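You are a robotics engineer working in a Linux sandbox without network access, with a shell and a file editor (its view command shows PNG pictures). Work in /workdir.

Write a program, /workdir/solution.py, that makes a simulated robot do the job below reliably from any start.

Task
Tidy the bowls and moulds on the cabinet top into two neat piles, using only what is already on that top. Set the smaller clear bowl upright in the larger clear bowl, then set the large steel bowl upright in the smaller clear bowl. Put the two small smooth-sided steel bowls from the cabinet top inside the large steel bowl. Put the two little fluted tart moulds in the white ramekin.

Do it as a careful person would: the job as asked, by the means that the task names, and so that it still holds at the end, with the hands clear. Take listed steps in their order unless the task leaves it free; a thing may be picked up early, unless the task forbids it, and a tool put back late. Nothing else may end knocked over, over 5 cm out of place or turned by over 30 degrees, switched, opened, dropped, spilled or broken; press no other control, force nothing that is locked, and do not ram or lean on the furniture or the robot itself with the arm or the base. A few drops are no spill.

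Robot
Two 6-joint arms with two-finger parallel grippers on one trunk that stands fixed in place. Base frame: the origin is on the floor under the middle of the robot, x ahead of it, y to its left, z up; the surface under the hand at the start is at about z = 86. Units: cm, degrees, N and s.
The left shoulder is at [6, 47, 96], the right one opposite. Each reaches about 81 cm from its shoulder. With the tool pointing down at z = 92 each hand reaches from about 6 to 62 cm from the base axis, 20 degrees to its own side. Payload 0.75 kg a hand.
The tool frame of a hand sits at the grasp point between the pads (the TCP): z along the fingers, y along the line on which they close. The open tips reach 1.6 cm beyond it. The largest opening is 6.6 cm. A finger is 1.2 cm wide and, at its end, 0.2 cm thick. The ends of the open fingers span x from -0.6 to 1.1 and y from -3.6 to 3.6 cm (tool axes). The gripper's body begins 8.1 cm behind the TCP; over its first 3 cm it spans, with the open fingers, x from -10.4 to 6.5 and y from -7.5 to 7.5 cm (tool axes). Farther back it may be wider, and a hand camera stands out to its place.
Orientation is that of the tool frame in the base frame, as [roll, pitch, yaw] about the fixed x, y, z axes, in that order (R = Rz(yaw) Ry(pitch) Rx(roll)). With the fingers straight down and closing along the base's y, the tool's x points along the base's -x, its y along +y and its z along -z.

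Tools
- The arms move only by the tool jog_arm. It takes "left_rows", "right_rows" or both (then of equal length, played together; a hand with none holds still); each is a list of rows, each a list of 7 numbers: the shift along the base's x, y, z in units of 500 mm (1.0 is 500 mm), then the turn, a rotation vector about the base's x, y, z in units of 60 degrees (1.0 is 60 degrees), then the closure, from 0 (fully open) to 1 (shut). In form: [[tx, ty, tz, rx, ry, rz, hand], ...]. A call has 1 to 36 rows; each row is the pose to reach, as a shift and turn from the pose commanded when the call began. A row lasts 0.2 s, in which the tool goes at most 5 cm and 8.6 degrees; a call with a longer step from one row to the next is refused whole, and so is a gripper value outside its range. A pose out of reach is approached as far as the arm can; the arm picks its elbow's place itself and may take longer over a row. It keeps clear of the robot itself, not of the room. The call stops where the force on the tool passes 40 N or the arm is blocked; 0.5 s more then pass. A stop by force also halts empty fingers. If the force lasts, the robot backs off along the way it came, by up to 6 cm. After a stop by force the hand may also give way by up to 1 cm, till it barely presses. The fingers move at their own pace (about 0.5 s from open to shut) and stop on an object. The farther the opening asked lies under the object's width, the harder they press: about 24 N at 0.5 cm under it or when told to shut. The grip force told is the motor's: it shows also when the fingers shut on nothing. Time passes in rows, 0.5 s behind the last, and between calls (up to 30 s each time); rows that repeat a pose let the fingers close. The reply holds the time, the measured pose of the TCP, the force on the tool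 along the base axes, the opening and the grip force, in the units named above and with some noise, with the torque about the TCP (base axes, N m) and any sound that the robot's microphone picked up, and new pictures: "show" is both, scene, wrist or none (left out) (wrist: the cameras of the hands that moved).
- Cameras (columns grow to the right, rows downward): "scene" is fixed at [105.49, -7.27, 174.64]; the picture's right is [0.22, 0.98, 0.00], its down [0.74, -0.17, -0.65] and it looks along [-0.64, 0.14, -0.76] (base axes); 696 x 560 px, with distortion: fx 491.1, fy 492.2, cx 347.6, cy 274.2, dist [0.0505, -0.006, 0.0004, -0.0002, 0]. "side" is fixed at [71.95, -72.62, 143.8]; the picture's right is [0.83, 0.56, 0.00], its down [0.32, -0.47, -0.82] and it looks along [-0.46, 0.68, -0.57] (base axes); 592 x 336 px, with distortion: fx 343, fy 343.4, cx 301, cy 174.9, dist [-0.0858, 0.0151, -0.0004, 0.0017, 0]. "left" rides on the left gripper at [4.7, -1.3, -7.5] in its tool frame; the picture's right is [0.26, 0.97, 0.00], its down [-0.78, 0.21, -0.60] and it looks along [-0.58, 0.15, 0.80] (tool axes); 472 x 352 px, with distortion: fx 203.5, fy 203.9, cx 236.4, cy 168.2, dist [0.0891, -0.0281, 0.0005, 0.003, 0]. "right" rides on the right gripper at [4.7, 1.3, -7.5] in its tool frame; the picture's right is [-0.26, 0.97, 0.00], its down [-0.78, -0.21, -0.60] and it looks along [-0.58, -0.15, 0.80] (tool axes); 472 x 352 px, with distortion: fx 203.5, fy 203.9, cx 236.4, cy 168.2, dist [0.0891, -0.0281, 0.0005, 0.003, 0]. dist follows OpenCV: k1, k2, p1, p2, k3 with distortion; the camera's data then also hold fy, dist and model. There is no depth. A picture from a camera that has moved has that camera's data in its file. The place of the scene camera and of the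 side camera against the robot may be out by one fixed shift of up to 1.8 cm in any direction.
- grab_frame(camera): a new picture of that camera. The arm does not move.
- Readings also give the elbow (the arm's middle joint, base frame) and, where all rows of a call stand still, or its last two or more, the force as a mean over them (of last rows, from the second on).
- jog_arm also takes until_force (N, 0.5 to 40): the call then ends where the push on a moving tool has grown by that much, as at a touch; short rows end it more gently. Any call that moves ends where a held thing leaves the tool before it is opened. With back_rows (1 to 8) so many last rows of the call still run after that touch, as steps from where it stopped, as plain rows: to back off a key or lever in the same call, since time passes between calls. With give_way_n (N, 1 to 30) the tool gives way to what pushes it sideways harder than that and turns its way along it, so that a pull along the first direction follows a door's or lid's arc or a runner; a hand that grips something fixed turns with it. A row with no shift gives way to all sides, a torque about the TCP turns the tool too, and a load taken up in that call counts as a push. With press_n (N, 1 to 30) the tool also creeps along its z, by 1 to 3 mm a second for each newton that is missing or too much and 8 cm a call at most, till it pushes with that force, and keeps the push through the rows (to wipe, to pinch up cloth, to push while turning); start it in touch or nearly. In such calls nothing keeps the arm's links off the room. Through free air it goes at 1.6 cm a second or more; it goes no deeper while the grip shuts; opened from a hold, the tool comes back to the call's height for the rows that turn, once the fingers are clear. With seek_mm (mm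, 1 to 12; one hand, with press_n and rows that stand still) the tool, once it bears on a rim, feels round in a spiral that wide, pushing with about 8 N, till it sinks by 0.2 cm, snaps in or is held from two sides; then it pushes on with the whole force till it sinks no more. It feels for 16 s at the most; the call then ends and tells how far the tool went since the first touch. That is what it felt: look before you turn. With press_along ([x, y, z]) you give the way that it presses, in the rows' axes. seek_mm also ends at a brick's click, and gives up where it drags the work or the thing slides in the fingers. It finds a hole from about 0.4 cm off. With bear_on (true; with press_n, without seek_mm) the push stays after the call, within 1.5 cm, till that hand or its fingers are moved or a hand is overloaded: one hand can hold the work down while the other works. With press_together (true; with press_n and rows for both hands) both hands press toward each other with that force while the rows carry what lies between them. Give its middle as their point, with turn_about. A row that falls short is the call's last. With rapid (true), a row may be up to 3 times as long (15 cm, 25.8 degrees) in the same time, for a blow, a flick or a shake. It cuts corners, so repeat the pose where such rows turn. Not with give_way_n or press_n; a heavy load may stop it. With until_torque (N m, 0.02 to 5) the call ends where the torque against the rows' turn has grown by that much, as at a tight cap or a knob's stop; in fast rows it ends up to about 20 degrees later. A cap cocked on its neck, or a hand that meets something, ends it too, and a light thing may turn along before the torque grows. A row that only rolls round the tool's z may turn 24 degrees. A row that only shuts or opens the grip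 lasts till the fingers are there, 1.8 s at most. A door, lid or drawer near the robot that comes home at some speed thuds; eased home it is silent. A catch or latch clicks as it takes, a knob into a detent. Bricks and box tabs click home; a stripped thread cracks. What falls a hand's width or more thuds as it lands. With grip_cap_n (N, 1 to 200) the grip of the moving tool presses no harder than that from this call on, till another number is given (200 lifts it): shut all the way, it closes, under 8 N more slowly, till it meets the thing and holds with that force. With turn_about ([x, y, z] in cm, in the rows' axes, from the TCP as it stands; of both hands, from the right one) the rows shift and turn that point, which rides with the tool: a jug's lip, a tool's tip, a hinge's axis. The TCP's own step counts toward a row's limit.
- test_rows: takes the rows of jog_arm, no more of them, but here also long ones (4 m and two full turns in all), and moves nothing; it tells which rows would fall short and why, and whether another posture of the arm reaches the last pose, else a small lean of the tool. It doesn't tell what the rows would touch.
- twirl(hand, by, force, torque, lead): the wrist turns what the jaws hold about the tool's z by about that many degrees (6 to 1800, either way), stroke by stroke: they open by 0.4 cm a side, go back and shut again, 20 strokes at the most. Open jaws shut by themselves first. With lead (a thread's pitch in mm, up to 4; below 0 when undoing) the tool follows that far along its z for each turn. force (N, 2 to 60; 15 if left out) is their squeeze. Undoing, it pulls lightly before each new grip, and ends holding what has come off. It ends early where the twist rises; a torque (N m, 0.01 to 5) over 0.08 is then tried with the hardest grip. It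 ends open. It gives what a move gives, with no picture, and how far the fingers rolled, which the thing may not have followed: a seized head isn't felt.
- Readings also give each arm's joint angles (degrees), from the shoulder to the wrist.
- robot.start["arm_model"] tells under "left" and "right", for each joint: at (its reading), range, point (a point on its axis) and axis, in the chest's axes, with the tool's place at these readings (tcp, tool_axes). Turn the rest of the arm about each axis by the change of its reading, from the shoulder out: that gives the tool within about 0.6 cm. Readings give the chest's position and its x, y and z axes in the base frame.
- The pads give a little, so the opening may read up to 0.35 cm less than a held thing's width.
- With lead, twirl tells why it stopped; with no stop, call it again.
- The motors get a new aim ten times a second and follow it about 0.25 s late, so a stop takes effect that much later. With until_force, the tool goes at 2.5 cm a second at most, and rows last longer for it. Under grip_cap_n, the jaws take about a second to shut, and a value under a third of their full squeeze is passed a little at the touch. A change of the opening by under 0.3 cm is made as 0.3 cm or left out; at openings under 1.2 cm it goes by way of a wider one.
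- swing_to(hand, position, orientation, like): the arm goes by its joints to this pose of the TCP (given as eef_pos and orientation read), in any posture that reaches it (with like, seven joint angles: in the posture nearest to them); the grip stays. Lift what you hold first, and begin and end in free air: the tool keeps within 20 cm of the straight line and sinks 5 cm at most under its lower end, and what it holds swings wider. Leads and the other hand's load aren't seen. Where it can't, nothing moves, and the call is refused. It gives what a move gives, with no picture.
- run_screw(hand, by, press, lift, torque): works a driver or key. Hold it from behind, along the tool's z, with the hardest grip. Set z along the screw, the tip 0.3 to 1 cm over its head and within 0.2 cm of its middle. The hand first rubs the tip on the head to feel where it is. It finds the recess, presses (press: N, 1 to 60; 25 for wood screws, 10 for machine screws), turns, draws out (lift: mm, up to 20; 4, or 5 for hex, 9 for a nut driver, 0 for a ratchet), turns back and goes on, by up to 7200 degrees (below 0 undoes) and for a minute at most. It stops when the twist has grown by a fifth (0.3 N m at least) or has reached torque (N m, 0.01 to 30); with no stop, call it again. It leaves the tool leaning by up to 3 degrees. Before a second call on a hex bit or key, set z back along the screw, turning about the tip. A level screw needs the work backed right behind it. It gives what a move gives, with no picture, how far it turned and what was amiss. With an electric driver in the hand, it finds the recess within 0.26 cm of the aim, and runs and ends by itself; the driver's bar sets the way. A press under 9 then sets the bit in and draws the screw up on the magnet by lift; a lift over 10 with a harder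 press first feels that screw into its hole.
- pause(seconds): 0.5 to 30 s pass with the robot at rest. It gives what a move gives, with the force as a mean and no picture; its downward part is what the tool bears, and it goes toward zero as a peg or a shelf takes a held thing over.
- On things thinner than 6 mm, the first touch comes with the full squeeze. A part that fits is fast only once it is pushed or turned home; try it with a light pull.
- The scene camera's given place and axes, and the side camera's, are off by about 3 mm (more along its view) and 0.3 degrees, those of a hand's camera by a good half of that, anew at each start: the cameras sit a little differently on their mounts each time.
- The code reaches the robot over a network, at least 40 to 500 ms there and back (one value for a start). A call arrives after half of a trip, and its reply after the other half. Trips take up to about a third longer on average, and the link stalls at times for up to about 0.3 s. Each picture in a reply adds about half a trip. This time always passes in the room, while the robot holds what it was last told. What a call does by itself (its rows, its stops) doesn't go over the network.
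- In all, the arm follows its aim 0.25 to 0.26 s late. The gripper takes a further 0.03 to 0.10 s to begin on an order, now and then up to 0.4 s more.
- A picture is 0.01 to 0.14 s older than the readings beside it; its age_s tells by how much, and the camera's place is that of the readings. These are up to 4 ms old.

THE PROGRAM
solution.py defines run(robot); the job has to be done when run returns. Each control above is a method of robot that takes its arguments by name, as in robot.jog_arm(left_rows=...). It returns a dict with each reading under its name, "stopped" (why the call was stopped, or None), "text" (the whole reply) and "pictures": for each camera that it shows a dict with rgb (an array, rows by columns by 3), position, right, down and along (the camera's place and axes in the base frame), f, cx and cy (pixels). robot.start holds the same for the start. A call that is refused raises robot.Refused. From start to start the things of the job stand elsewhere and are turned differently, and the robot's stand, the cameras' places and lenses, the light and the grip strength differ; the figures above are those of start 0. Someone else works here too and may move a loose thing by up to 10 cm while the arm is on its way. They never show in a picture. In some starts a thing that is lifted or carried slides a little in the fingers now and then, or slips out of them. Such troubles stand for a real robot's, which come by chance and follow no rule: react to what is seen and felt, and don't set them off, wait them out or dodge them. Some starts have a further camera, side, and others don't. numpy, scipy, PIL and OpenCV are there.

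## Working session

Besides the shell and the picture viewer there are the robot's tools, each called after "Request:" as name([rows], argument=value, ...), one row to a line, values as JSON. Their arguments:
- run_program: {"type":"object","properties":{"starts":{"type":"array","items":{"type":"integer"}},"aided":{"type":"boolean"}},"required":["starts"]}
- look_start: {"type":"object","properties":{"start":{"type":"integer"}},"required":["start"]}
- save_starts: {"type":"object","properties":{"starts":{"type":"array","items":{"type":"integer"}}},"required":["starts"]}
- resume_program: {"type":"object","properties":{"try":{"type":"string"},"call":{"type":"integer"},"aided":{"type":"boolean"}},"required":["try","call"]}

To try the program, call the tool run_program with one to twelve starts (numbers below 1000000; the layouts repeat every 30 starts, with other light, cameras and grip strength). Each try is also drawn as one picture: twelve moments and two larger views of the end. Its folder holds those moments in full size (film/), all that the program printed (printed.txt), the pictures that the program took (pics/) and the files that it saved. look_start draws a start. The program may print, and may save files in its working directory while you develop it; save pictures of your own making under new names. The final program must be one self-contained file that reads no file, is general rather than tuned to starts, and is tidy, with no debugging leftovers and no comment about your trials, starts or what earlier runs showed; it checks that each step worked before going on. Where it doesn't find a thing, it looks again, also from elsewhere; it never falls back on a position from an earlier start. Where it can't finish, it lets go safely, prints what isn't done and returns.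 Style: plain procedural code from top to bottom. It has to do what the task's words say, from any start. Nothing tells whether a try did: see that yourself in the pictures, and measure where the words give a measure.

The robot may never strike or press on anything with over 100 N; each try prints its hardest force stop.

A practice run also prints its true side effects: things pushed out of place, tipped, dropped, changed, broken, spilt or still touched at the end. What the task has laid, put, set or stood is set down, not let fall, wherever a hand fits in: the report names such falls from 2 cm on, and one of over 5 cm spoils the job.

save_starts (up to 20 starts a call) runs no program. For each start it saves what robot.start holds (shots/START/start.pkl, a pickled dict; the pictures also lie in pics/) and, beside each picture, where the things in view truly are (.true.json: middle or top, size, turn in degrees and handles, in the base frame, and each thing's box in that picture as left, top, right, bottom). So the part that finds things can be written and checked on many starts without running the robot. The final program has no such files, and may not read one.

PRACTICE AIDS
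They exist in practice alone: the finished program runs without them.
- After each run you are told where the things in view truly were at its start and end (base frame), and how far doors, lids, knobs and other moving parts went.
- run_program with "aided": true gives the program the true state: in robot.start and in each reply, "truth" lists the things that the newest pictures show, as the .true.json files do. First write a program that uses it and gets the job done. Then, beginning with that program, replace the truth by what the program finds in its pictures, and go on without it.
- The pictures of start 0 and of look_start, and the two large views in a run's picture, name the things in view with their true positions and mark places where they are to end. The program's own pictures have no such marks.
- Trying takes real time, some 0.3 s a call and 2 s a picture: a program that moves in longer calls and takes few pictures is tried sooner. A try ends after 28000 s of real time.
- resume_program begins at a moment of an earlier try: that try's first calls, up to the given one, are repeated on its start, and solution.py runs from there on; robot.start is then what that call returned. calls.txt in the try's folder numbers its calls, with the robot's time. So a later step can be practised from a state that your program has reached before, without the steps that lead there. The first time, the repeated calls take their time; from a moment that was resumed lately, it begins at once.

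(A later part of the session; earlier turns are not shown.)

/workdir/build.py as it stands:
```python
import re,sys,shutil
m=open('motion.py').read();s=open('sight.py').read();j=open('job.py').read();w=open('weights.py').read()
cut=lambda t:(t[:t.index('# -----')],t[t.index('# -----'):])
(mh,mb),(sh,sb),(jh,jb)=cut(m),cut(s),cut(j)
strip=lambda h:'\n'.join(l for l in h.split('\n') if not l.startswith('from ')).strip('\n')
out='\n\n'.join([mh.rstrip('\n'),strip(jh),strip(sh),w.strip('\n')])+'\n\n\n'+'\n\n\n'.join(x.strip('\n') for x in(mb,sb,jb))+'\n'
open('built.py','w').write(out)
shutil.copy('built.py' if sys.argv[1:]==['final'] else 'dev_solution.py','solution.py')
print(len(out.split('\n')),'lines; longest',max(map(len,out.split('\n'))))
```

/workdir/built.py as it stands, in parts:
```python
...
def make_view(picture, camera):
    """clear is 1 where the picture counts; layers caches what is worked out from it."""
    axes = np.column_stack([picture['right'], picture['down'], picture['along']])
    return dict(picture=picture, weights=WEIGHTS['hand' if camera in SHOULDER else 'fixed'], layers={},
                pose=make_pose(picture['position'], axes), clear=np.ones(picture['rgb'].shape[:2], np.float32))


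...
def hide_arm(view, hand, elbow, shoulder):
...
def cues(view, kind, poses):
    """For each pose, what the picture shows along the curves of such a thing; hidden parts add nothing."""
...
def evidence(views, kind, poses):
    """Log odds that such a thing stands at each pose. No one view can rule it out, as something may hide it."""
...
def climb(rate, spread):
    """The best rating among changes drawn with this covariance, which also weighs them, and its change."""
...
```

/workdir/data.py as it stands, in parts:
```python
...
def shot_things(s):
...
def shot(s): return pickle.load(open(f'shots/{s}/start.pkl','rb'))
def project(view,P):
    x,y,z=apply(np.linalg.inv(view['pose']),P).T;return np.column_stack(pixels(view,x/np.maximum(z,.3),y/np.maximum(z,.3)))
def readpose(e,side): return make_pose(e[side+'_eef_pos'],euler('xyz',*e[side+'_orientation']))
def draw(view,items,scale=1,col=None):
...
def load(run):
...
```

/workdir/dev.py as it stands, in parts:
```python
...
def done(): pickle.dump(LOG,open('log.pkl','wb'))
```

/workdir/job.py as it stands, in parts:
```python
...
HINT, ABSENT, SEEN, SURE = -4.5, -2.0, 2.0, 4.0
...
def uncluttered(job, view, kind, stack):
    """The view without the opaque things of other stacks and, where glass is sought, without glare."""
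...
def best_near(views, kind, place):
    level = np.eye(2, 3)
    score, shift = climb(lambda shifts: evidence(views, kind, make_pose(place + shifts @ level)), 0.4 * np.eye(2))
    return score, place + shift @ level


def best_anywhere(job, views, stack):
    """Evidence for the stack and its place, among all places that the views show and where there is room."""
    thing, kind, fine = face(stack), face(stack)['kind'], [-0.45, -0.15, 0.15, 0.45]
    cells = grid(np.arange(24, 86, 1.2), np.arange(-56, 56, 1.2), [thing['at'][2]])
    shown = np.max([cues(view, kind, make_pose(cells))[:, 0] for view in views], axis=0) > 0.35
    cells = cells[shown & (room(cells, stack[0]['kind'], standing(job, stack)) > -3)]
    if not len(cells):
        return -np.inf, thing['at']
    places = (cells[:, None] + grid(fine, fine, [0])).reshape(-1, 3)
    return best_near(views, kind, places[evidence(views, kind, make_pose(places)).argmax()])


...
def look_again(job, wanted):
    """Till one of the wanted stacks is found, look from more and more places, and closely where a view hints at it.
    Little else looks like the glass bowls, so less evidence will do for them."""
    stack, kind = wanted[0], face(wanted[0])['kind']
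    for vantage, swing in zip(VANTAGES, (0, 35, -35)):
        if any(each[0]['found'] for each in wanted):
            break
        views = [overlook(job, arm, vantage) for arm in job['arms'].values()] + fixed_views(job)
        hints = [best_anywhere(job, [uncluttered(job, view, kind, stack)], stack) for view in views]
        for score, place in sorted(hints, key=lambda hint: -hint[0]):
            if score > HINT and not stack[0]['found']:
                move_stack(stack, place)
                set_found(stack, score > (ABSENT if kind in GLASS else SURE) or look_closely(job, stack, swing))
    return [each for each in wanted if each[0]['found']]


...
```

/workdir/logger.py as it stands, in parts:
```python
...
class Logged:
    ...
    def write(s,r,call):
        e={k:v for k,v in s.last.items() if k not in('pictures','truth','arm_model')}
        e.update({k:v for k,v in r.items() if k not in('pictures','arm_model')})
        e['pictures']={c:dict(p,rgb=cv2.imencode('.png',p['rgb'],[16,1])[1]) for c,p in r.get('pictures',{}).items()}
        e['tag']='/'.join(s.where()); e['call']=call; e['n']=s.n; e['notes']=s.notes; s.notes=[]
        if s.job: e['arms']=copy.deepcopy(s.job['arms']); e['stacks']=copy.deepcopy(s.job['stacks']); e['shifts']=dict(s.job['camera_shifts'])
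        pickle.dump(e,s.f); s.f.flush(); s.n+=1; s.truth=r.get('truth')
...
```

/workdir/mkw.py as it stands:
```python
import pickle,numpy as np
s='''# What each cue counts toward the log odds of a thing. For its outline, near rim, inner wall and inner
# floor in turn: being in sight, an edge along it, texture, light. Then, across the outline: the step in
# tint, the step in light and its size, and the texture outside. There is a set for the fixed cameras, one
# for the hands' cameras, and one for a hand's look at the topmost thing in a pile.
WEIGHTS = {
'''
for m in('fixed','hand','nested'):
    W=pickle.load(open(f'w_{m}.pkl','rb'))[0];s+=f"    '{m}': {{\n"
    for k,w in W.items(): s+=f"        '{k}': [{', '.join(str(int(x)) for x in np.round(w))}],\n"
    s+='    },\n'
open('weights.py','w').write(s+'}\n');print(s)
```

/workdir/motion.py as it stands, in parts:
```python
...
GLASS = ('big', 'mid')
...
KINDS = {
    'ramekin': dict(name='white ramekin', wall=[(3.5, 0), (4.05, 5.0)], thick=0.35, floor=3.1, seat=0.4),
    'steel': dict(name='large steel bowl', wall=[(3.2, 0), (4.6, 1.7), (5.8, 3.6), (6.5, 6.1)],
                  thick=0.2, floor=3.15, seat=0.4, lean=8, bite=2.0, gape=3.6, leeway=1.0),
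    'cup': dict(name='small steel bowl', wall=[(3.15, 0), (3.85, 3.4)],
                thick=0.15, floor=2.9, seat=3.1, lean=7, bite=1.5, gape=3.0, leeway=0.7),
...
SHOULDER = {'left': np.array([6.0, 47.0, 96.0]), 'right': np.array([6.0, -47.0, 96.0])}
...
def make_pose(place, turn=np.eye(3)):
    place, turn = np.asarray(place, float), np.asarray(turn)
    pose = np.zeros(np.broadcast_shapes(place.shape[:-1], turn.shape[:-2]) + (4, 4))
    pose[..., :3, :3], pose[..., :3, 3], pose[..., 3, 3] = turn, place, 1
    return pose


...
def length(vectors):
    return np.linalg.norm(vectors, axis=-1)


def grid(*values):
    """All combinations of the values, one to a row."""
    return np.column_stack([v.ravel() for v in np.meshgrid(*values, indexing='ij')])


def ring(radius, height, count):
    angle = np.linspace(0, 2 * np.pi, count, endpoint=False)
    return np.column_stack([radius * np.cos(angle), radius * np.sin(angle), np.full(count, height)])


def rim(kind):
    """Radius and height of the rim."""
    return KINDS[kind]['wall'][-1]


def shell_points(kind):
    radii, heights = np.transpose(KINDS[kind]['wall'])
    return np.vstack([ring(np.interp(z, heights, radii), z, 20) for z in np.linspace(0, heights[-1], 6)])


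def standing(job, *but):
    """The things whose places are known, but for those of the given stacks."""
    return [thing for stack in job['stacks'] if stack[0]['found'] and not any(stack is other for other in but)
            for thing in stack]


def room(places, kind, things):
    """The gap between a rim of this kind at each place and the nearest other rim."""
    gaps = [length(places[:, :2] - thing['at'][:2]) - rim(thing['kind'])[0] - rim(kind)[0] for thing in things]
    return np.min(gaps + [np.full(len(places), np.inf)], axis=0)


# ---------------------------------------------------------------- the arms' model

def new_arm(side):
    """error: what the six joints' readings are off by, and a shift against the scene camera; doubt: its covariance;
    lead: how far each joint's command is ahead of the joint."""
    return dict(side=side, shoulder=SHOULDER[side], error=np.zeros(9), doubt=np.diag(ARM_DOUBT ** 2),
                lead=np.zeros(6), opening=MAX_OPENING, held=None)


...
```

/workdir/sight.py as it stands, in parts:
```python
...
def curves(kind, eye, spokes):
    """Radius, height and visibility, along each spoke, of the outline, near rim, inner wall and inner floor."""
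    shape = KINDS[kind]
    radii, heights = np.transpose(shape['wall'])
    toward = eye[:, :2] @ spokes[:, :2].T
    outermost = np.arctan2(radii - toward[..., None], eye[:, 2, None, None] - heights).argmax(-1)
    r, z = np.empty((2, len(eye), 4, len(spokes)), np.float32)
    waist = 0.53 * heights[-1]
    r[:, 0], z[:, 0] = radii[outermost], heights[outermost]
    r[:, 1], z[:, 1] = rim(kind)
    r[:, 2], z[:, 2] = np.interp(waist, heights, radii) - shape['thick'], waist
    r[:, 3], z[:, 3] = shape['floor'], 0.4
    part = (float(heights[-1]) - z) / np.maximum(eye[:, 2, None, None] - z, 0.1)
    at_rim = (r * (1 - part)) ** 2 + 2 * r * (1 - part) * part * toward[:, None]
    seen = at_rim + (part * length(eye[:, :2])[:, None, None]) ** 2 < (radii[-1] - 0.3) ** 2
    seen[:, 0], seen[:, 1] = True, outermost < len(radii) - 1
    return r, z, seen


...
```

```bash
cd /workdir; export OMP_NUM_THREADS=1 OPENBLAS_NUM_THREADS=1; cat > t_false.py <<'E'
from data import *
SETS={'old':pickle.load(open('keep/src013/w_fixed.pkl','rb'))[0],'new':pickle.load(open('w_fixed.pkl','rb'))[0]}
SETS={n:{k:np.round(w) for k,w in W.items()} for n,W in SETS.items()}
def truefalse(v,T,sh,step=.4):
    out=[]
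    for i,t in enumerate(T):
        k=t['kind']
        job=dict(arms={},stacks=[[dict(x,found=not(k in GLASS and x['kind'] in GLASS),at=x['at']+sh)] for x in T]);st=job['stacks'][i]
        u=uncluttered(job,v,k,st)
        P=grid(np.arange(24,86,step),np.arange(-56,56,step),[86.]);P=P[room(P,k,standing(job,st))>-3]
        F=np.vstack([cues(u,k,make_pose(P[i:i+1500])) for i in range(0,len(P),1500)])
        far=(length(P-st[0]['at'])>4)&(F[:,0]>.35)
        for n,W in SETS.items():
            u['weights']=W;e=F@W[k]
            f=best_near([u],k,P[far][e[far].argmax()]) if far.any() else (-5,P[0])
            if length(f[1]-st[0]['at'])<2: f=(-5,f[1])
            tr=best_near([u],k,st[0]['at'])
            out.append((k,cues(u,k,make_pose([st[0]['at']]))[0,0],tr[0],f[0],f[1],st[0]['at'],n,length(tr[1]-st[0]['at'])))
    return out
def test(s):
    S=shot(s);T=shot_things(s);R=[]
    for cam in('scene','side'):
        if cam not in S['pictures']: continue
        v=make_view(S['pictures'][cam],cam)
        for sd in SHOULDER: hide_arm(v,readpose(S,sd),np.array(S[sd+'_elbow']),SHOULDER[sd])
        job=dict(arms={},stacks=[[dict(t,found=True)] for t in T])
        U=[uncluttered(job,v,st[0]['kind'],st) for st in job['stacks']]
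        sc,sh=climb(lambda x:sum(evidence([u],t['kind'],make_pose(t['at']+x*[1,1,0])) for u,t in zip(U,T)),np.diag([2,2,.1]));sh[2]=0
        R+=[(f'{s}{cam}',)+o for o in truefalse(v,T,sh)]
    return R
def show(R):
    for k in KINDS:
      for n in SETS:
        A=np.array([r[2:5]+r[8:] for r in R if r[1]==k and r[7]==n]);seen=A[:,0]>.6
        print(k,n,len(A),seen.sum(),'true',np.percentile(A[seen,1],[0,2,5,10,50]),'false',np.percentile(A[:,2],[50,90,98,100]),'false>true',(A[seen,2]>A[seen,1]).sum(),'err',np.percentile(A[seen,3],[50,95]))
if __name__=='__main__':
    from multiprocessing import Pool
    R=sum(Pool(2).map(test,list(eval(sys.argv[1]))),[]);pickle.dump(R,open('tf.pkl','wb'))
    for cam in('scene','side'): print(cam);show([r for r in R if r[0].endswith(cam)])
    for r in sorted([r for r in R if r[7]=='new'],key=lambda r:-r[4])[:8]: print(r[0],r[1],np.array(r[2:5]),r[5][:2],r[6][:2])
E
time python3 t_false.py "range(1140,1200)"
```

```text
scene
ramekin old 60 60 true [ 2.34  6.72  7.35  9.63 12.85] false [-4.23 -0.94  2.05  2.69] false>true 0 err [0.24 0.47]
ramekin new 60 60 true [-0.33  4.59  5.29  7.65 10.91] false [-4.52 -2.06  1.16  1.84] false>true 0 err [0.23 0.47]
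steel old 60 60 true [ 5.82  6.53  6.61  7.72 11.12] false [-4.82 -4.46 -1.85  2.29] false>true 0 err [0.3  0.74]
steel new 60 60 true [ 7.68  8.59  8.76  9.35 12.57] false [-4.8  -4.31 -2.56  2.56] false>true 0 err [0.29 0.74]
cup old 120 120 true [0.66 1.83 3.33 5.01 8.98] false [-3.9  -1.71  1.75  2.21] false>true 0 err [0.22 0.54]
cup new 120 120 true [ 1.93  4.66  6.44  7.66 11.38] false [-2.85 -0.57  2.56  3.91] false>true 0 err [0.22 0.55]
mould old 120 119 true [-1.    1.26  2.44  3.4   7.38] false [-0.72  1.81  5.87  8.3 ] false>true 5 err [0.15 0.38]
mould new 120 119 true [0.02 1.74 3.31 4.31 8.21] false [-0.81  1.93  5.88  8.23] false>true 4 err [0.16 0.37]
big old 60 60 true [-0.8   4.36  5.77  7.11 12.04] false [-4.89 -2.89 -0.27  2.58] false>true 0 err [0.11 0.28]
big new 60 60 true [ 0.16  4.44  5.9   7.31 11.89] false [-4.78 -2.19  0.48  2.39] false>true 0 err [0.11 0.28]
mid old 60 60 true [-0.23  2.38  4.16  6.36 12.03] false [-4.72 -2.24 -0.75  0.77] false>true 0 err [0.19 0.44]
mid new 60 60 true [-0.3   3.15  3.85  5.91 11.87] false [-4.52 -2.7  -1.55 -0.64] false>true 0 err [0.19 0.42]
side
ramekin old 60 51 true [2.46 2.59 3.77 5.72 9.85] false [-2.22  0.96  2.36  2.78] false>true 0 err [0.23 0.51]
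ramekin new 60 51 true [0.79 1.69 2.47 3.52 8.14] false [-2.72  0.07  1.61  2.45] false>true 0 err [0.24 0.53]
steel old 60 55 true [-2.03 -1.35 -0.26  2.    6.58] false [-3.51 -1.66 -0.78  0.59] false>true 0 err [0.37 0.62]
steel new 60 55 true [0.04 1.27 1.77 3.37 8.15] false [-3.47 -1.49 -0.31  0.66] false>true 0 err [0.35 0.62]
cup old 120 88 true [-4.99 -3.96 -2.98 -2.31  3.54] false [-1.9   0.09  0.65  0.76] false>true 14 err [0.35 0.77]
cup new 120 88 true [-3.53 -1.33 -0.47  0.21  6.09] false [-1.08  0.91  2.14  3.23] false>true 6 err [0.36 0.74]
mould old 120 94 true [-3.9  -2.51 -2.02  0.35  5.72] false [-1.    1.17  4.41  7.99] false>true 8 err [0.21 0.48]
mould new 120 94 true [-3.54 -2.   -1.55  0.6   6.01] false [-1.03  0.91  3.98  7.78] false>true 6 err [0.2  0.44]
big old 60 43 true [-4.72 -4.3  -2.9  -0.39  4.03] false [-4.59 -2.17 -1.6  -1.05] false>true 1 err [0.19 0.4 ]
big new 60 43 true [-3.31 -2.6  -0.8   1.31  5.63] false [-3.87 -1.56 -0.19  0.05] false>true 0 err [0.2 0.4]
mid old 60 45 true [-4.92 -2.56 -2.   -1.31  4.07] false [-4.27 -1.65  1.67  1.88] false>true 1 err [0.33 0.58]
mid new 60 45 true [-3.69 -1.26 -0.68  0.33  5.48] false [-3.94 -1.34  2.11  2.76] false>true 1 err [0.3  0.57]
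1154scene mould [1.   4.67 8.23] [ 39.98 -29.88] [31.09 -0.99]
1199side mould [1.   9.4  7.78] [41.39  3.31] [32.43 -7.17]
1199side mould [1.   5.66 7.78] [41.39  3.31] [ 35.83 -26.27]
1160scene mould [ 0.64 15.49  6.43] [38.91 18.3 ] [31.71  4.77]
1160scene mould [1.   9.19 6.43] [38.91 18.3 ] [ 36.41 -19.53]
1180scene mould [1.   4.93 5.  ] [49.77 32.66] [39.1   2.38]
1180scene mould [1.   3.38 5.  ] [49.77 32.66] [ 46.   -19.32]
1178scene mould [1.   9.8  4.51] [39.1  10.54] [31.8   0.32]
real	2m39.532s
user	4m57.143s
sys	0m1.193s
```

```bash
cd /workdir; export OMP_NUM_THREADS=1 OPENBLAS_NUM_THREADS=1; python3 - <<'E'
from data import *
R=pickle.load(open('tf.pkl','rb'));ims=[];done=set()
for r in sorted([r for r in R if r[7]=='new'],key=lambda r:-r[4]):
    key=(r[0],r[1])
    if key in done: continue
    done.add(key)
    s,cam=int(r[0][:4]),r[0][4:];S=shot(s);v=make_view(S['pictures'][cam],cam)
    im=draw(v,[(r[1],make_pose(r[5]))],2);u,w=(project(v,r[5][None])[0]*2).astype(int)
    im=cv2.copyMakeBorder(im,150,150,150,150,0)[max(w,0):max(w,0)+300,max(u,0):max(u,0)+300];c=np.zeros((300,300,3),np.uint8);c[:im.shape[0],:im.shape[1]]=im
    cv2.putText(c,f'{r[0]} {r[1]} {r[4]:.1f}',(5,20),0,.6,(0,255,255),2);ims.append(c)
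    if len(ims)==12: break
cv2.imwrite('v/a.png',np.vstack([np.hstack(ims[i:i+4]) for i in(0,4,8)]))
E
```

```text
(no output)
```

View /workdir/v/a.png

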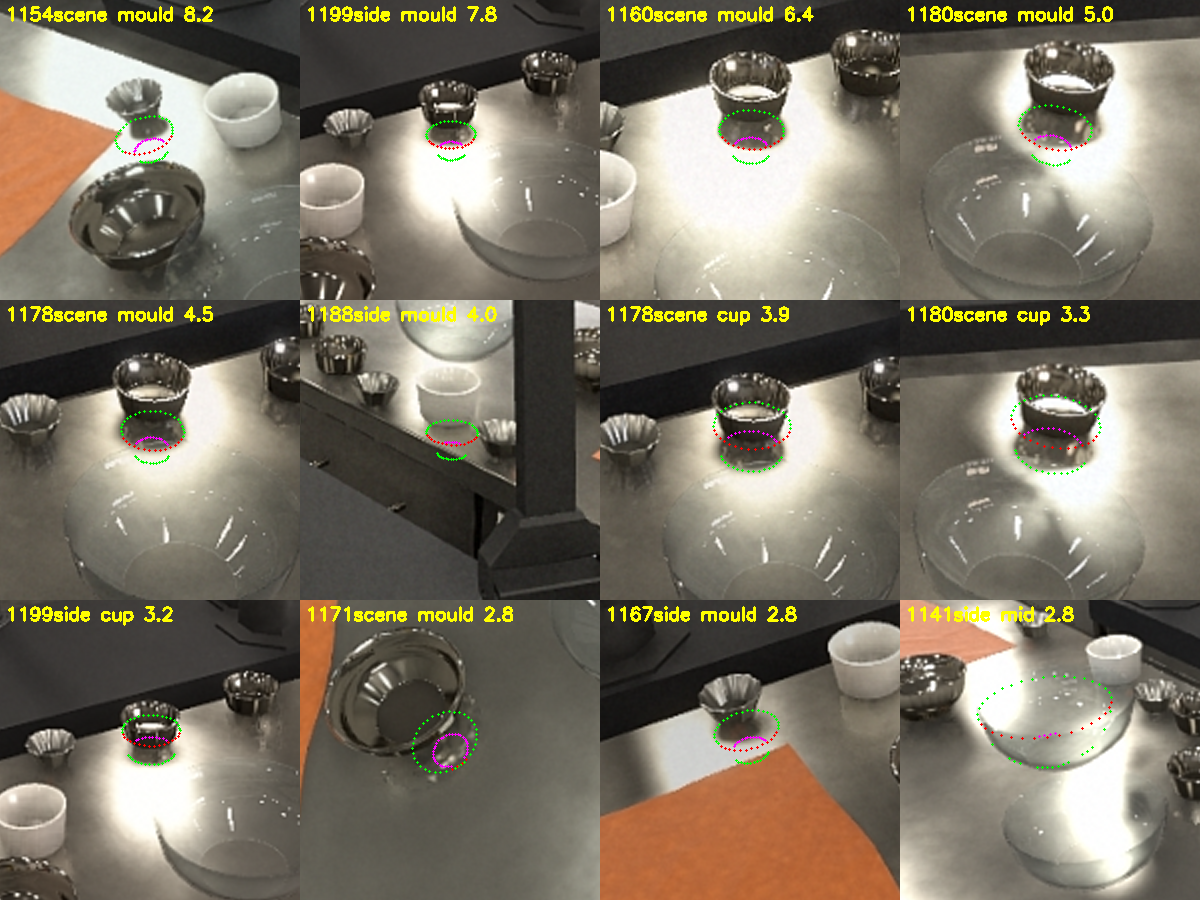

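```bash
cd /workdir; export OMP_NUM_THREADS=1 OPENBLAS_NUM_THREADS=1
python3 - <<'E'
def edit(f,pairs):
    s=open(f).read()
    for a,b in pairs:
        assert s.count(a)==1,a
        s=s.replace(a,b)
    open(f,'w').write(s)
edit('motion.py',[('''def shell_points(kind):
    radii, heights = np.transpose(KINDS[kind]['wall'])
    return np.vstack([ring(np.interp(z, heights, radii), z, 20) for z in np.linspace(0, heights[-1], 6)])
''','''def radius_at(kind, height):
    radii, heights = np.transpose(KINDS[kind]['wall'])
    return np.interp(height, heights, radii)


def shell_points(kind):
    return np.vstack([ring(radius_at(kind, z), z, 20) for z in np.linspace(0, rim(kind)[1], 6)])
'''),('''    return np.min(gaps + [np.full(len(places), np.inf)], axis=0)
''','''    return np.min(gaps + [np.full(len(places), np.inf)], axis=0)


def could_stand(places, kind, things):
    """Those of the places that are left for a thing of this kind. A low one may reach under a tall one's rim."""
    for thing in things:
        level = min(rim(kind)[1], rim(thing['kind'])[1])
        nearest = radius_at(kind, level) + radius_at(thing['kind'], level) - 0.6
        places = places[length(places[:, :2] - thing['at'][:2]) > nearest]
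    return places
''')])
edit('job.py',[('''    shown = np.max([cues(view, kind, make_pose(cells))[:, 0] for view in views], axis=0) > 0.35
    cells = cells[shown & (room(cells, stack[0]['kind'], standing(job, stack)) > -3)]
    if not len(cells):
        return -np.inf, thing['at']
    places = (cells[:, None] + grid(fine, fine, [0])).reshape(-1, 3)
''','''    cells = cells[np.max([cues(view, kind, make_pose(cells))[:, 0] for view in views], axis=0) > 0.35]
    places = (cells[:, None] + grid(fine, fine, [0])).reshape(-1, 3)
    places = could_stand(places, stack[0]['kind'], standing(job, stack))
    if not len(places):
        return -np.inf, thing['at']
'''),("score > (ABSENT if kind in GLASS else SURE) or look_closely","(kind in GLASS and score > 0) or look_closely"),
("Little else looks like the glass bowls, so less evidence will do for them.","Glass is faint from close by and little else looks like it, so a fair hint will do for that.")])
edit('sight.py',[("r[:, 2], z[:, 2] = np.interp(waist, heights, radii) - shape['thick'], waist","r[:, 2], z[:, 2] = radius_at(kind, waist) - shape['thick'], waist")])
E
python3 mkw.py | sed -n 5,13p; python3 build.py; python3 t_find.py "list(range(1140,1200))+[136,1030,1035,1065,1107,1128,1133,1098]" 2>&1 | grep -v "NOSIDE $"
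```

```text
WEIGHTS = {
    'fixed': {
        'ramekin': [-28, 18, 2, 6, -1, 18, 9, 9, 5, -3, 3, 8, -4, -2, 0, 2, -2, 4, -5, 2],
        'steel': [-29, 12, 12, -1, -5, 7, 12, 4, 2, 10, 7, -5, -5, -1, 6, 0, -8, -1, -2, -7],
        'cup': [-26, 8, 12, 0, -3, 7, 12, 1, 2, -5, -1, -3, -1, 6, 7, -2, -11, 2, 4, -13],
        'mould': [-24, 13, 14, 0, -7, 14, 10, 10, 6, -18, 4, 8, -2, 12, 5, -1, -1, 1, -1, -13],
        'big': [-37, 27, 17, 2, -2, 18, 12, -3, 4, -1, 2, 5, 1, 4, 8, 2, 21, -6, -7, -15],
        'mid': [-37, 29, 16, 2, -1, 17, 13, -2, 3, -3, 6, 8, 0, 6, 8, 1, 21, -7, -17, -13],
    },
1123 lines; longest 120
1147 8 NOSIDE MISS mould [ 34.8 -36.1] d33.7 [vis 1.00 sc 1.4]
1164 8 NOSIDE MISS mid [56.3 21.6] d99.0 [vis 1.00 sc -0.3] | MISS mould [33.  -2.5] d26.2 [vis 0.48 sc -2.1]
1188 8  MISS mould [ 34. -21.] d21.2 [vis 1.00 sc 0.4] [vis 0.00 sc 0.0]
1035 8 NOSIDE MISS mould [42.1 -3.9] d25.0 [vis 1.00 sc -1.9]
1128 8 NOSIDE MISS cup [36.  11.4] d14.7 [vis 1.00 sc -1.4]
1133 8  MISS mid [62.9 25.7] d99.0 [vis 1.00 sc 1.4] [vis 0.95 sc -0.8]
bad starts 6 of 68 time 4.502844859572018 err [0.18 0.41 0.75]
```

Request:
run_program(starts=[136,1035,1107,1133,1164,1147,1188,1128,1065,1199], aided=true)

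```text
start 136: the program ran to its end; ended at 358 s after 200 calls; force stops 0; side effects: none; picture: runs/026_start136/film.png
truly, at the start (base frame, cm): clear bowl middle [54.3, 31.1, 89.4], turned 22.0 degrees; glass bowl top [58.5, 2.1, 86.4], turned 177.0 degrees; issue bowl middle [54.6, -19.0, 89.0], turned 71.0 degrees; glass bowl top [54.3, 31.1, 86.4], turned 22.0 degrees; small steel bowl middle [35.4, 14.0, 87.7], turned 16.0 degrees; store bowl top [54.6, -19.0, 86.4], turned 71.0 degrees; small steel bowl middle [35.0, 26.8, 87.7], turned 45.0 degrees; tart mould middle [35.9, 3.5, 87.4], turned 136.0 degrees; ramekin top [33.6, -9.2, 86.4], turned -110.0 degrees; tart mould middle [35.3, -20.5, 87.4], turned 55.0 degrees; ramekin middle [33.5, -9.4, 88.5], turned -110.0 degrees; clear bowl middle [58.5, 2.1, 90.0], turned 177.0 degrees; baking cabinet drawer five middle [44.9, 1.0, 71.1], slid to 0.0 (shut 0.0, open 36.8)
truly, at the end (base frame, cm): clear bowl middle [58.0, 2.3, 89.8], turned 14.0 degrees; glass bowl top [58.3, 2.3, 86.4], turned 178.0 degrees; issue bowl middle [57.7, 2.6, 89.8], turned 107.0 degrees; glass bowl top [58.0, 2.3, 86.8], turned 14.0 degrees; small steel bowl middle [57.9, 2.4, 88.9], turned -34.0 degrees; store bowl top [57.7, 2.6, 87.2], turned 107.0 degrees; small steel bowl middle [57.6, 2.4, 92.0], turned -15.0 degrees; tart mould middle [33.0, -10.0, 89.5], turned 129.0 degrees; ramekin top [32.9, -9.8, 86.4], turned -112.0 degrees; tart mould middle [33.0, -10.0, 87.8], turned 68.0 degrees; tea towel middle [57.1, -49.9, 86.1], its own corners [[74.8, -70.7, 86.1], [71.7, -28.5, 86.1], [40.1, -29.8, 86.1], [43.2, -72.0, 86.2]], 100% lying open; ramekin middle [32.8, -10.0, 88.5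], turned -112.0 degrees; baking cabinet drawer nine middle [44.9, -41.0, 71.1], slid to 0.0 (shut 0.0, open 36.8)
truly, parts that move: baking cabinet drawer five slides from 0 (shut) to 368 (open) mm: 0 at the start, 0 to 0 on the way, 0 at the end; baking cabinet drawer one slides from 0 (shut) to 368 (open) mm: 0 at the start, 0 to 0 on the way, 0 at the end; baking cabinet drawer nine slides from 0 (shut) to 368 (open) mm: 0 at the start, 0 to 0 on the way, 0 at the end; baking cabinet drawer six slides from 0 (shut) to 368 (open) mm: 0 at the start, 0 to 0 on the way, 0 at the end

start 1035: the program ran to its end; ended at 318 s after 198 calls; force stops 0; side effects: none; picture: runs/026_start1035/film.png
truly, at the start (base frame, cm): clear bowl middle [71.8, 20.7, 89.4], turned 10.0 degrees; glass bowl top [58.0, -2.0, 86.4], turned 90.0 degrees; issue bowl middle [65.4, -21.9, 89.0], turned 177.0 degrees; glass bowl top [71.8, 20.7, 86.4], turned 10.0 degrees; small steel bowl middle [39.1, 7.4, 87.7], turned 88.0 degrees; small steel bowl middle [37.7, 29.9, 87.7], turned -150.0 degrees; tart mould middle [42.1, -3.9, 87.4], turned 48.0 degrees; ramekin top [49.5, -24.5, 86.4], turned -43.0 degrees; tart mould middle [37.6, -28.1, 87.4], turned -118.0 degrees; ramekin middle [49.7, -24.6, 88.5], turned -43.0 degrees; clear bowl middle [58.0, -2.0, 90.0], turned 90.0 degrees
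truly, at the end (base frame, cm): clear bowl middle [56.9, -2.3, 89.8], turned 6.0 degrees; glass bowl top [57.3, -2.2, 86.4], turned 87.0 degrees; issue bowl middle [56.5, -2.4, 89.8], turned 178.0 degrees; glass bowl top [56.9, -2.3, 86.8], turned 6.0 degrees; small steel bowl middle [56.6, -2.4, 88.9], turned 12.0 degrees; store bowl top [56.5, -2.4, 87.2], turned 178.0 degrees; small steel bowl middle [56.2, -2.5, 92.1], turned -175.0 degrees; tart mould middle [47.4, -24.8, 89.3], turned 33.0 degrees; ramekin top [47.5, -24.8, 86.4], turned -37.0 degrees; tart mould middle [47.4, -24.8, 87.8], turned -139.0 degrees; ramekin middle [47.6, -24.9, 88.5], turned -37.0 degrees
truly, parts that move: baking cabinet drawer one slides from 0 (shut) to 368 (open) mm: 0 at the start, 0 to 0 on the way, 0 at the end; baking cabinet drawer five slides from 0 (shut) to 368 (open) mm: 0 at the start, 0 to 0 on the way, 0 at the end; baking cabinet drawer nine slides from 0 (shut) to 368 (open) mm: 0 at the start, 0 to 0 on the way, 0 at the end; baking cabinet drawer two slides from 0 (shut) to 368 (open) mm: 0 at the start, 0 to 0 on the way, 0 at the end; baking cabinet drawer ten slides from 0 (shut) to 368 (open) mm: 0 at the start, 0 to 0 on the way, 0 at the end

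start 1107: the program ran to its end; ended at 318 s after 205 calls; force stops 0; side effects: none; picture: runs/026_start1107/film.png
truly, at the start (base frame, cm): clear bowl middle [57.4, 24.3, 89.4], turned 147.0 degrees; glass bowl top [55.4, -2.0, 86.4], turned -169.0 degrees; issue bowl middle [56.8, -23.9, 89.0], turned -168.0 degrees; glass bowl top [57.4, 24.3, 86.4], turned 147.0 degrees; small steel bowl middle [36.7, 21.7, 87.7], turned 175.0 degrees; small steel bowl middle [39.2, 32.0, 87.7], turned -90.0 degrees; tart mould middle [32.0, -3.4, 87.4], turned -146.0 degrees; ramekin top [34.9, -23.1, 86.4], turned -124.0 degrees; tart mould middle [32.0, -37.7, 87.4], turned 126.0 degrees; ramekin middle [34.8, -23.3, 88.5], turned -124.0 degrees; clear bowl middle [55.4, -2.0, 90.0], turned -169.0 degrees; baking cabinet drawer five middle [44.9, -4.0, 71.1], slid to 0.0 (shut 0.0, open 36.8)
truly, at the end (base frame, cm): clear bowl middle [55.4, -1.2, 89.8], turned 88.0 degrees; issue bowl middle [55.1, -0.9, 89.8], turned -175.0 degrees; small steel bowl middle [55.1, -0.7, 88.9], turned 117.0 degrees; small steel bowl middle [54.6, -0.1, 92.2], turned -177.0 degrees; tart mould middle [35.0, -23.1, 89.3], turned 20.0 degrees; ramekin top [35.0, -23.2, 86.4], turned -125.0 degrees; tart mould middle [35.0, -23.1, 87.8], turned -33.0 degrees; ramekin middle [34.8, -23.4, 88.5], turned -125.0 degrees; tea towel middle [57.1, -54.9, 86.1], its own corners [[74.8, -75.7, 86.1], [71.7, -33.4, 86.1], [40.1, -34.7, 86.1], [43.2, -77.0, 86.2]], 100% lying open; baking cabinet drawer nine middle [44.9, -46.0, 71.1], slid to 0.0 (shut 0.0, open 36.8)
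truly, parts that move: baking cabinet drawer five slides from 0 (shut) to 368 (open) mm: 0 at the start, 0 to 0 on the way, 0 at the end; baking cabinet drawer nine slides from 0 (shut) to 368 (open) mm: 0 at the start, 0 to 0 on the way, 0 at the end; baking cabinet drawer one slides from 0 (shut) to 368 (open) mm: 0 at the start, 0 to 0 on the way, 0 at the end; baking cabinet drawer two slides from 0 (shut) to 368 (open) mm: 0 at the start, 0 to 0 on the way, 0 at the end; baking cabinet drawer ten slides from 0 (shut) to 368 (open) mm: 0 at the start, 0 to 0 on the way, 0 at the end

start 1133: the program ran to its end; ended at 284 s after 201 calls; force stops 0; side effects: none; picture: runs/026_start1133/film.png
truly, at the start (base frame, cm): clear bowl middle [62.9, 25.7, 89.4], turned -178.0 degrees; glass bowl top [53.0, 3.0, 86.4], turned 90.0 degrees; issue bowl middle [55.7, -15.9, 89.0], turned 4.0 degrees; glass bowl top [62.9, 25.7, 86.4], turned -178.0 degrees; small steel bowl middle [32.7, 27.2, 87.7], turned -180.0 degrees; store bowl top [55.7, -15.9, 86.4], turned 4.0 degrees; small steel bowl middle [39.5, 38.3, 87.7], turned -124.0 degrees; tart mould middle [37.5, 9.5, 87.4], turned -116.0 degrees; ramekin top [36.6, -5.0, 86.4], turned -169.0 degrees; tart mould middle [32.3, -19.7, 87.4], turned 103.0 degrees; ramekin middle [36.4, -5.0, 88.5], turned -169.0 degrees; clear bowl middle [53.0, 3.0, 90.0], turned 90.0 degrees; baking cabinet drawer five middle [44.9, 1.0, 71.1], slid to 0.0 (shut 0.0, open 36.8)
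truly, at the end (base frame, cm): clear bowl middle [53.0, 2.9, 89.8], turned 125.0 degrees; glass bowl top [53.0, 3.2, 86.4], turned 90.0 degrees; issue bowl middle [52.9, 3.2, 89.8], turned -4.0 degrees; glass bowl top [53.0, 2.9, 86.8], turned 125.0 degrees; small steel bowl middle [52.7, 3.1, 88.9], turned -163.0 degrees; store bowl top [52.9, 3.2, 87.2], turned -4.0 degrees; small steel bowl middle [52.6, 2.7, 92.2], turned -152.0 degrees; ramekin top [36.5, -5.0, 86.4], turned -166.0 degrees; tart mould middle [36.5, -5.0, 89.4], turned 91.0 degrees; tea towel middle [57.1, -49.9, 86.1], its own corners [[74.8, -70.7, 86.1], [71.7, -28.4, 86.1], [40.1, -29.7, 86.1], [43.2, -72.0, 86.2]], 100% lying open
truly, parts that move: baking cabinet drawer five slides from 0 (shut) to 368 (open) mm: 0 at the start, 0 to 0 on the way, 0 at the end; baking cabinet drawer one slides from 0 (shut) to 368 (open) mm: 0 at the start, 0 to 0 on the way, 0 at the end; baking cabinet drawer nine slides from 0 (shut) to 368 (open) mm: 0 at the start, 0 to 0 on the way, 0 at the end

start 1164: the program ran to its end; ended at 393 s after 193 calls; force stops 0; side effects: none; picture: runs/026_start1164/film.png
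truly, at the start (base frame, cm): clear bowl middle [56.3, 21.6, 89.4], turned -47.0 degrees; glass bowl top [53.0, -2.0, 86.4], turned 90.0 degrees; issue bowl middle [52.9, -20.0, 89.0], turned -92.0 degrees; glass bowl top [56.3, 21.6, 86.4], turned -47.0 degrees; small steel bowl middle [36.0, 8.3, 87.7], turned -95.0 degrees; store bowl top [52.9, -20.0, 86.4], turned -92.0 degrees; small steel bowl middle [34.7, 19.6, 87.7], turned 92.0 degrees; tart mould middle [33.0, -2.5, 87.4], turned 39.0 degrees; ramekin top [32.9, -17.0, 86.4], turned 167.0 degrees; tart mould middle [39.2, -28.1, 87.4], turned 53.0 degrees; ramekin middle [32.7, -16.9, 88.5], turned 167.0 degrees; clear bowl middle [53.0, -2.0, 90.0], turned 90.0 degrees; baking cabinet drawer five middle [44.9, -4.0, 71.1], slid to 0.0 (shut 0.0, open 36.8)
truly, at the end (base frame, cm): clear bowl middle [52.6, -1.6, 89.8], turned -104.0 degrees; glass bowl top [52.7, -1.7, 86.4], turned 88.0 degrees; issue bowl middle [52.1, -1.5, 89.8], turned -77.0 degrees; glass bowl top [52.6, -1.6, 86.8], turned -104.0 degrees; small steel bowl middle [52.1, -1.7, 88.9], turned -141.0 degrees; store bowl top [52.1, -1.5, 87.2], turned -77.0 degrees; small steel bowl middle [52.3, -1.5, 92.1], turned 38.0 degrees; tart mould middle [32.8, -17.1, 89.3], turned -162.0 degrees; ramekin top [32.7, -17.1, 86.4], turned 167.0 degrees; tart mould middle [32.8, -17.1, 87.8], turned -106.0 degrees; ramekin middle [32.5, -17.0, 88.5], turned 167.0 degrees; tea towel middle [57.1, -54.9, 86.1], its own corners [[74.8, -75.7, 86.1], [71.7, -33.4, 86.1], [40.1, -34.7, 86.1], [43.2, -77.0, 86.2]], 100% lying open
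truly, parts that move: baking cabinet drawer five slides from 0 (shut) to 368 (open) mm: 0 at the start, 0 to 0 on the way, 0 at the end; baking cabinet drawer nine slides from 0 (shut) to 368 (open) mm: 0 at the start, 0 to 0 on the way, 0 at the end; baking cabinet drawer one slides from 0 (shut) to 368 (open) mm: 0 at the start, 0 to 0 on the way, 0 at the end; baking cabinet drawer two slides from 0 (shut) to 368 (open) mm: 0 at the start, 0 to 0 on the way, 0 at the end

start 1147: the program ran to its end; ended at 307 s after 183 calls; force stops 0; side effects: none; picture: runs/026_start1147/film.png
truly, at the start (base frame, cm): clear bowl middle [59.5, 31.0, 89.4], turned -28.0 degrees; glass bowl top [53.0, -2.0, 86.4], turned 90.0 degrees; issue bowl middle [59.7, -22.3, 89.0], turned -143.0 degrees; glass bowl top [59.5, 31.0, 86.4], turned -28.0 degrees; small steel bowl middle [35.0, 10.3, 87.7], turned 117.0 degrees; store bowl top [59.7, -22.3, 86.4], turned -143.0 degrees; small steel bowl middle [40.4, 27.6, 87.7], turned 26.0 degrees; tart mould middle [33.6, -2.4, 87.4], turned -41.0 degrees; ramekin top [36.1, -23.1, 86.4], turned 154.0 degrees; tart mould middle [34.8, -36.1, 87.4], turned 173.0 degrees; ramekin middle [35.9, -23.0, 88.5], turned 154.0 degrees; clear bowl middle [53.0, -2.0, 90.0], turned 90.0 degrees
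truly, at the end (base frame, cm): clear bowl middle [53.5, -2.0, 89.8], turned -48.0 degrees; glass bowl top [53.2, -1.9, 86.4], turned 90.0 degrees; issue bowl middle [53.7, -2.2, 89.8], turned -137.0 degrees; glass bowl top [53.5, -2.0, 86.8], turned -48.0 degrees; small steel bowl middle [53.9, -2.1, 88.9], turned 54.0 degrees; store bowl top [53.7, -2.2, 87.2], turned -137.0 degrees; small steel bowl middle [54.3, -2.1, 91.9], turned -11.0 degrees; tart mould middle [36.1, -23.4, 89.3], turned 132.0 degrees; ramekin top [36.1, -23.3, 86.4], turned 152.0 degrees; tart mould middle [36.1, -23.4, 87.8], turned -168.0 degrees; ramekin middle [35.9, -23.2, 88.5], turned 152.0 degrees; tea towel middle [57.1, -54.9, 86.1], its own corners [[74.8, -75.7, 86.1], [71.7, -33.4, 86.1], [40.1, -34.7, 86.1], [43.2, -77.0, 86.2]], 100% lying open; baking cabinet drawer nine middle [44.9, -46.0, 71.1], slid to 0.0 (shut 0.0, open 36.8)
truly, parts that move: baking cabinet drawer nine slides from 0 (shut) to 368 (open) mm: 0 at the start, 0 to 0 on the way, 0 at the end; baking cabinet drawer one slides from 0 (shut) to 368 (open) mm: 0 at the start, 0 to 0 on the way, 0 at the end; baking cabinet drawer five slides from 0 (shut) to 368 (open) mm: 0 at the start, 0 to 0 on the way, 0 at the end; baking cabinet drawer ten slides from 0 (shut) to 368 (open) mm: 0 at the start, 0 to 0 on the way, 0 at the end

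start 1188: the program ran to its end; ended at 296 s after 174 calls; force stops 0; side effects: none; picture: runs/026_start1188/film.png
truly, at the start (base frame, cm): clear bowl middle [66.7, 28.5, 89.4], turned -126.0 degrees; glass bowl top [53.0, 3.0, 86.4], turned 90.0 degrees; issue bowl middle [58.7, -19.3, 89.0], turned 62.0 degrees; glass bowl top [66.7, 28.5, 86.4], turned -126.0 degrees; small steel bowl middle [36.0, 11.5, 87.7], turned 47.0 degrees; store bowl top [58.7, -19.3, 86.4], turned 62.0 degrees; small steel bowl middle [40.2, 25.5, 87.7], turned -125.0 degrees; tart mould middle [32.3, -0.1, 87.4], turned 69.0 degrees; ramekin top [36.0, -10.0, 86.4], turned 90.0 degrees; tart mould middle [34.0, -21.0, 87.4], turned 28.0 degrees; ramekin middle [36.0, -9.8, 88.5], turned 90.0 degrees; clear bowl middle [53.0, 3.0, 90.0], turned 90.0 degrees
truly, at the end (base frame, cm): clear bowl middle [53.2, 2.8, 89.8], turned -124.0 degrees; glass bowl top [53.2, 3.2, 86.4], turned 92.0 degrees; issue bowl middle [53.0, 2.6, 89.8], turned 59.0 degrees; glass bowl top [53.2, 2.8, 86.8], turned -124.0 degrees; small steel bowl middle [53.1, 2.9, 88.9], turned 77.0 degrees; store bowl top [53.0, 2.6, 87.2], turned 59.0 degrees; small steel bowl middle [52.8, 2.8, 92.1], turned -153.0 degrees; tart mould middle [36.0, -10.3, 89.3], turned 76.0 degrees; ramekin top [36.0, -10.0, 86.4], turned 90.0 degrees; tart mould middle [35.9, -10.3, 87.8], turned 7.0 degrees; tea towel middle [57.1, -49.9, 86.1], its own corners [[74.8, -70.7, 86.1], [71.7, -28.4, 86.1], [40.1, -29.7, 86.1], [43.2, -72.0, 86.2]], 100% lying open; ramekin middle [36.0, -9.8, 88.5], turned 90.0 degrees
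truly, parts that move: baking cabinet drawer one slides from 0 (shut) to 368 (open) mm: 0 at the start, 0 to 0 on the way, 0 at the end; baking cabinet drawer nine slides from 0 (shut) to 368 (open) mm: 0 at the start, 0 to 0 on the way, 0 at the end; baking cabinet drawer five slides from 0 (shut) to 368 (open) mm: 0 at the start, 0 to 0 on the way, 0 at the end

start 1128: the program ran to its end; ended at 285 s after 177 calls; force stops 0; side effects: none; picture: runs/026_start1128/film.png
truly, at the start (base frame, cm): clear bowl middle [66.7, 28.5, 89.4], turned -126.0 degrees; glass bowl top [53.0, 3.0, 86.4], turned 90.0 degrees; issue bowl middle [58.7, -19.3, 89.0], turned 62.0 degrees; glass bowl top [66.7, 28.5, 86.4], turned -126.0 degrees; small steel bowl middle [36.0, 11.4, 87.7], turned 47.0 degrees; store bowl top [58.7, -19.3, 86.4], turned 62.0 degrees; small steel bowl middle [40.2, 25.4, 87.7], turned -125.0 degrees; tart mould middle [32.3, -0.1, 87.4], turned 69.0 degrees; ramekin top [36.0, -10.0, 86.4], turned 90.0 degrees; tart mould middle [34.0, -21.0, 87.4], turned 28.0 degrees; ramekin middle [36.0, -9.8, 88.5], turned 90.0 degrees; clear bowl middle [53.0, 3.0, 90.0], turned 90.0 degrees; baking cabinet drawer five middle [44.9, 1.0, 71.1], slid to 0.0 (shut 0.0, open 36.8)
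truly, at the end (base frame, cm): clear bowl middle [52.0, 4.4, 89.8], turned -119.0 degrees; glass bowl top [52.2, 4.4, 86.4], turned 89.0 degrees; issue bowl middle [51.6, 4.6, 89.8], turned 58.0 degrees; glass bowl top [52.0, 4.4, 86.8], turned -119.0 degrees; small steel bowl middle [51.8, 4.6, 88.9], turned 7.0 degrees; store bowl top [51.6, 4.6, 87.2], turned 58.0 degrees; small steel bowl middle [51.4, 4.3, 92.1], turned -101.0 degrees; tart mould middle [35.7, -10.5, 87.8], turned 66.0 degrees; ramekin top [35.9, -10.4, 86.4], turned 91.0 degrees; tart mould middle [35.7, -10.5, 89.3], turned 14.0 degrees; tea towel middle [57.1, -49.9, 86.1], its own corners [[74.8, -70.7, 86.1], [71.7, -28.5, 86.1], [40.1, -29.8, 86.1], [43.2, -72.0, 86.2]], 100% lying open; ramekin middle [35.8, -10.2, 88.5], turned 91.0 degrees; baking cabinet drawer nine middle [44.9, -41.0, 71.1], slid to 0.0 (shut 0.0, open 36.8)
truly, parts that move: baking cabinet drawer five slides from 0 (shut) to 368 (open) mm: 0 at the start, 0 to 0 on the way, 0 at the end; baking cabinet drawer one slides from 0 (shut) to 368 (open) mm: 0 at the start, 0 to 0 on the way, 0 at the end; baking cabinet drawer nine slides from 0 (shut) to 368 (open) mm: 0 at the start, 0 to 0 on the way, 0 at the end

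start 1065: the program ran to its end; ended at 338 s after 192 calls; force stops 0; side effects: none; picture: runs/026_start1065/film.png
truly, at the start (base frame, cm): clear bowl middle [71.8, 20.7, 89.4], turned 10.0 degrees; glass bowl top [58.0, -2.0, 86.4], turned 90.0 degrees; issue bowl middle [65.4, -21.9, 89.0], turned 177.0 degrees; glass bowl top [71.8, 20.7, 86.4], turned 10.0 degrees; small steel bowl middle [39.1, 7.4, 87.7], turned 88.0 degrees; store bowl top [65.4, -21.9, 86.4], turned 177.0 degrees; small steel bowl middle [37.7, 29.9, 87.7], turned -150.0 degrees; tart mould middle [42.1, -3.9, 87.4], turned 48.0 degrees; ramekin top [49.5, -24.5, 86.4], turned -43.0 degrees; tart mould middle [37.6, -28.1, 87.4], turned -118.0 degrees; ramekin middle [49.7, -24.6, 88.5], turned -43.0 degrees; clear bowl middle [58.0, -2.0, 90.0], turned 90.0 degrees
truly, at the end (base frame, cm): clear bowl middle [58.1, -1.7, 89.8], turned -37.0 degrees; glass bowl top [58.0, -2.0, 86.4], turned 90.0 degrees; issue bowl middle [58.0, -1.9, 89.8], turned 167.0 degrees; glass bowl top [58.1, -1.7, 86.8], turned -37.0 degrees; small steel bowl middle [57.8, -1.8, 88.9], turned 125.0 degrees; store bowl top [58.0, -1.9, 87.2], turned 167.0 degrees; small steel bowl middle [57.8, -1.8, 92.0], turned 165.0 degrees; tart mould middle [49.1, -24.7, 89.8], turned 32.0 degrees; ramekin top [49.2, -24.6, 86.4], turned -42.0 degrees; tart mould middle [49.2, -24.5, 87.8], turned -123.0 degrees; ramekin middle [49.4, -24.7, 88.5], turned -42.0 degrees
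truly, parts that move: baking cabinet drawer five slides from 0 (shut) to 368 (open) mm: 0 at the start, 0 to 0 on the way, 0 at the end; baking cabinet drawer one slides from 0 (shut) to 368 (open) mm: 0 at the start, 0 to 0 on the way, 0 at the end; baking cabinet drawer nine slides from 0 (shut) to 368 (open) mm: 0 at the start, 0 to 0 on the way, 0 at the end; baking cabinet drawer six slides from 0 (shut) to 368 (open) mm: 0 at the start, 0 to 0 on the way, 0 at the end; baking cabinet drawer two slides from 0 (shut) to 368 (open) mm: 0 at the start, 0 to 0 on the way, 0 at the end

start 1199: the program ran to its end; ended at 313 s after 221 calls; force stops 0; side effects: none; picture: runs/026_start1199/film.png
truly, at the start (base frame, cm): clear bowl middle [56.2, 30.1, 89.4], turned 39.0 degrees; glass bowl top [62.2, 4.9, 86.4], turned 173.0 degrees; issue bowl middle [61.4, -21.1, 89.0], turned -81.0 degrees; glass bowl top [56.2, 30.1, 86.4], turned 39.0 degrees; small steel bowl middle [33.1, 7.8, 87.7], turned -169.0 degrees; store bowl top [61.4, -21.1, 86.4], turned -81.0 degrees; small steel bowl middle [32.6, 24.4, 87.7], turned -100.0 degrees; tart mould middle [32.0, -6.2, 87.4], turned -168.0 degrees; ramekin top [46.7, -14.0, 86.4], turned -29.0 degrees; tart mould middle [35.4, -25.3, 87.4], turned 141.0 degrees; ramekin middle [46.9, -14.1, 88.5], turned -29.0 degrees; clear bowl middle [62.2, 4.9, 90.0], turned 173.0 degrees; baking cabinet drawer five middle [44.9, -4.0, 71.1], slid to 0.0 (shut 0.0, open 36.8)
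truly, at the end (base frame, cm): clear bowl middle [62.1, 5.0, 89.8], turned 6.0 degrees; glass bowl top [62.0, 4.8, 86.4], turned 174.0 degrees; issue bowl middle [62.2, 5.1, 89.8], turned -45.0 degrees; glass bowl top [62.1, 5.0, 86.8], turned 6.0 degrees; small steel bowl middle [62.0, 5.2, 88.9], turned 156.0 degrees; store bowl top [62.2, 5.1, 87.2], turned -45.0 degrees; small steel bowl middle [62.0, 5.0, 92.1], turned -139.0 degrees; tart mould middle [46.0, -14.4, 89.3], turned 179.0 degrees; ramekin top [46.1, -14.4, 86.4], turned -30.0 degrees; tart mould middle [46.0, -14.4, 87.8], turned 114.0 degrees; tea towel middle [57.1, -54.9, 86.1], its own corners [[74.8, -75.7, 86.1], [71.7, -33.4, 86.1], [40.1, -34.7, 86.1], [43.2, -77.0, 86.2]], 100% lying open; ramekin middle [46.3, -14.5, 88.5], turned -30.0 degrees
truly, parts that move: baking cabinet drawer five slides from 0 (shut) to 368 (open) mm: 0 at the start, 0 to 0 on the way, 0 at the end; baking cabinet drawer nine slides from 0 (shut) to 368 (open) mm: 0 at the start, 0 to 0 on the way, 0 at the end; baking cabinet drawer one slides from 0 (shut) to 368 (open) mm: 0 at the start, 0 to 0 on the way, 0 at the end; baking cabinet drawer six slides from 0 (shut) to 368 (open) mm: 0 at the start, 0 to 0 on the way, 0 at the end
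```

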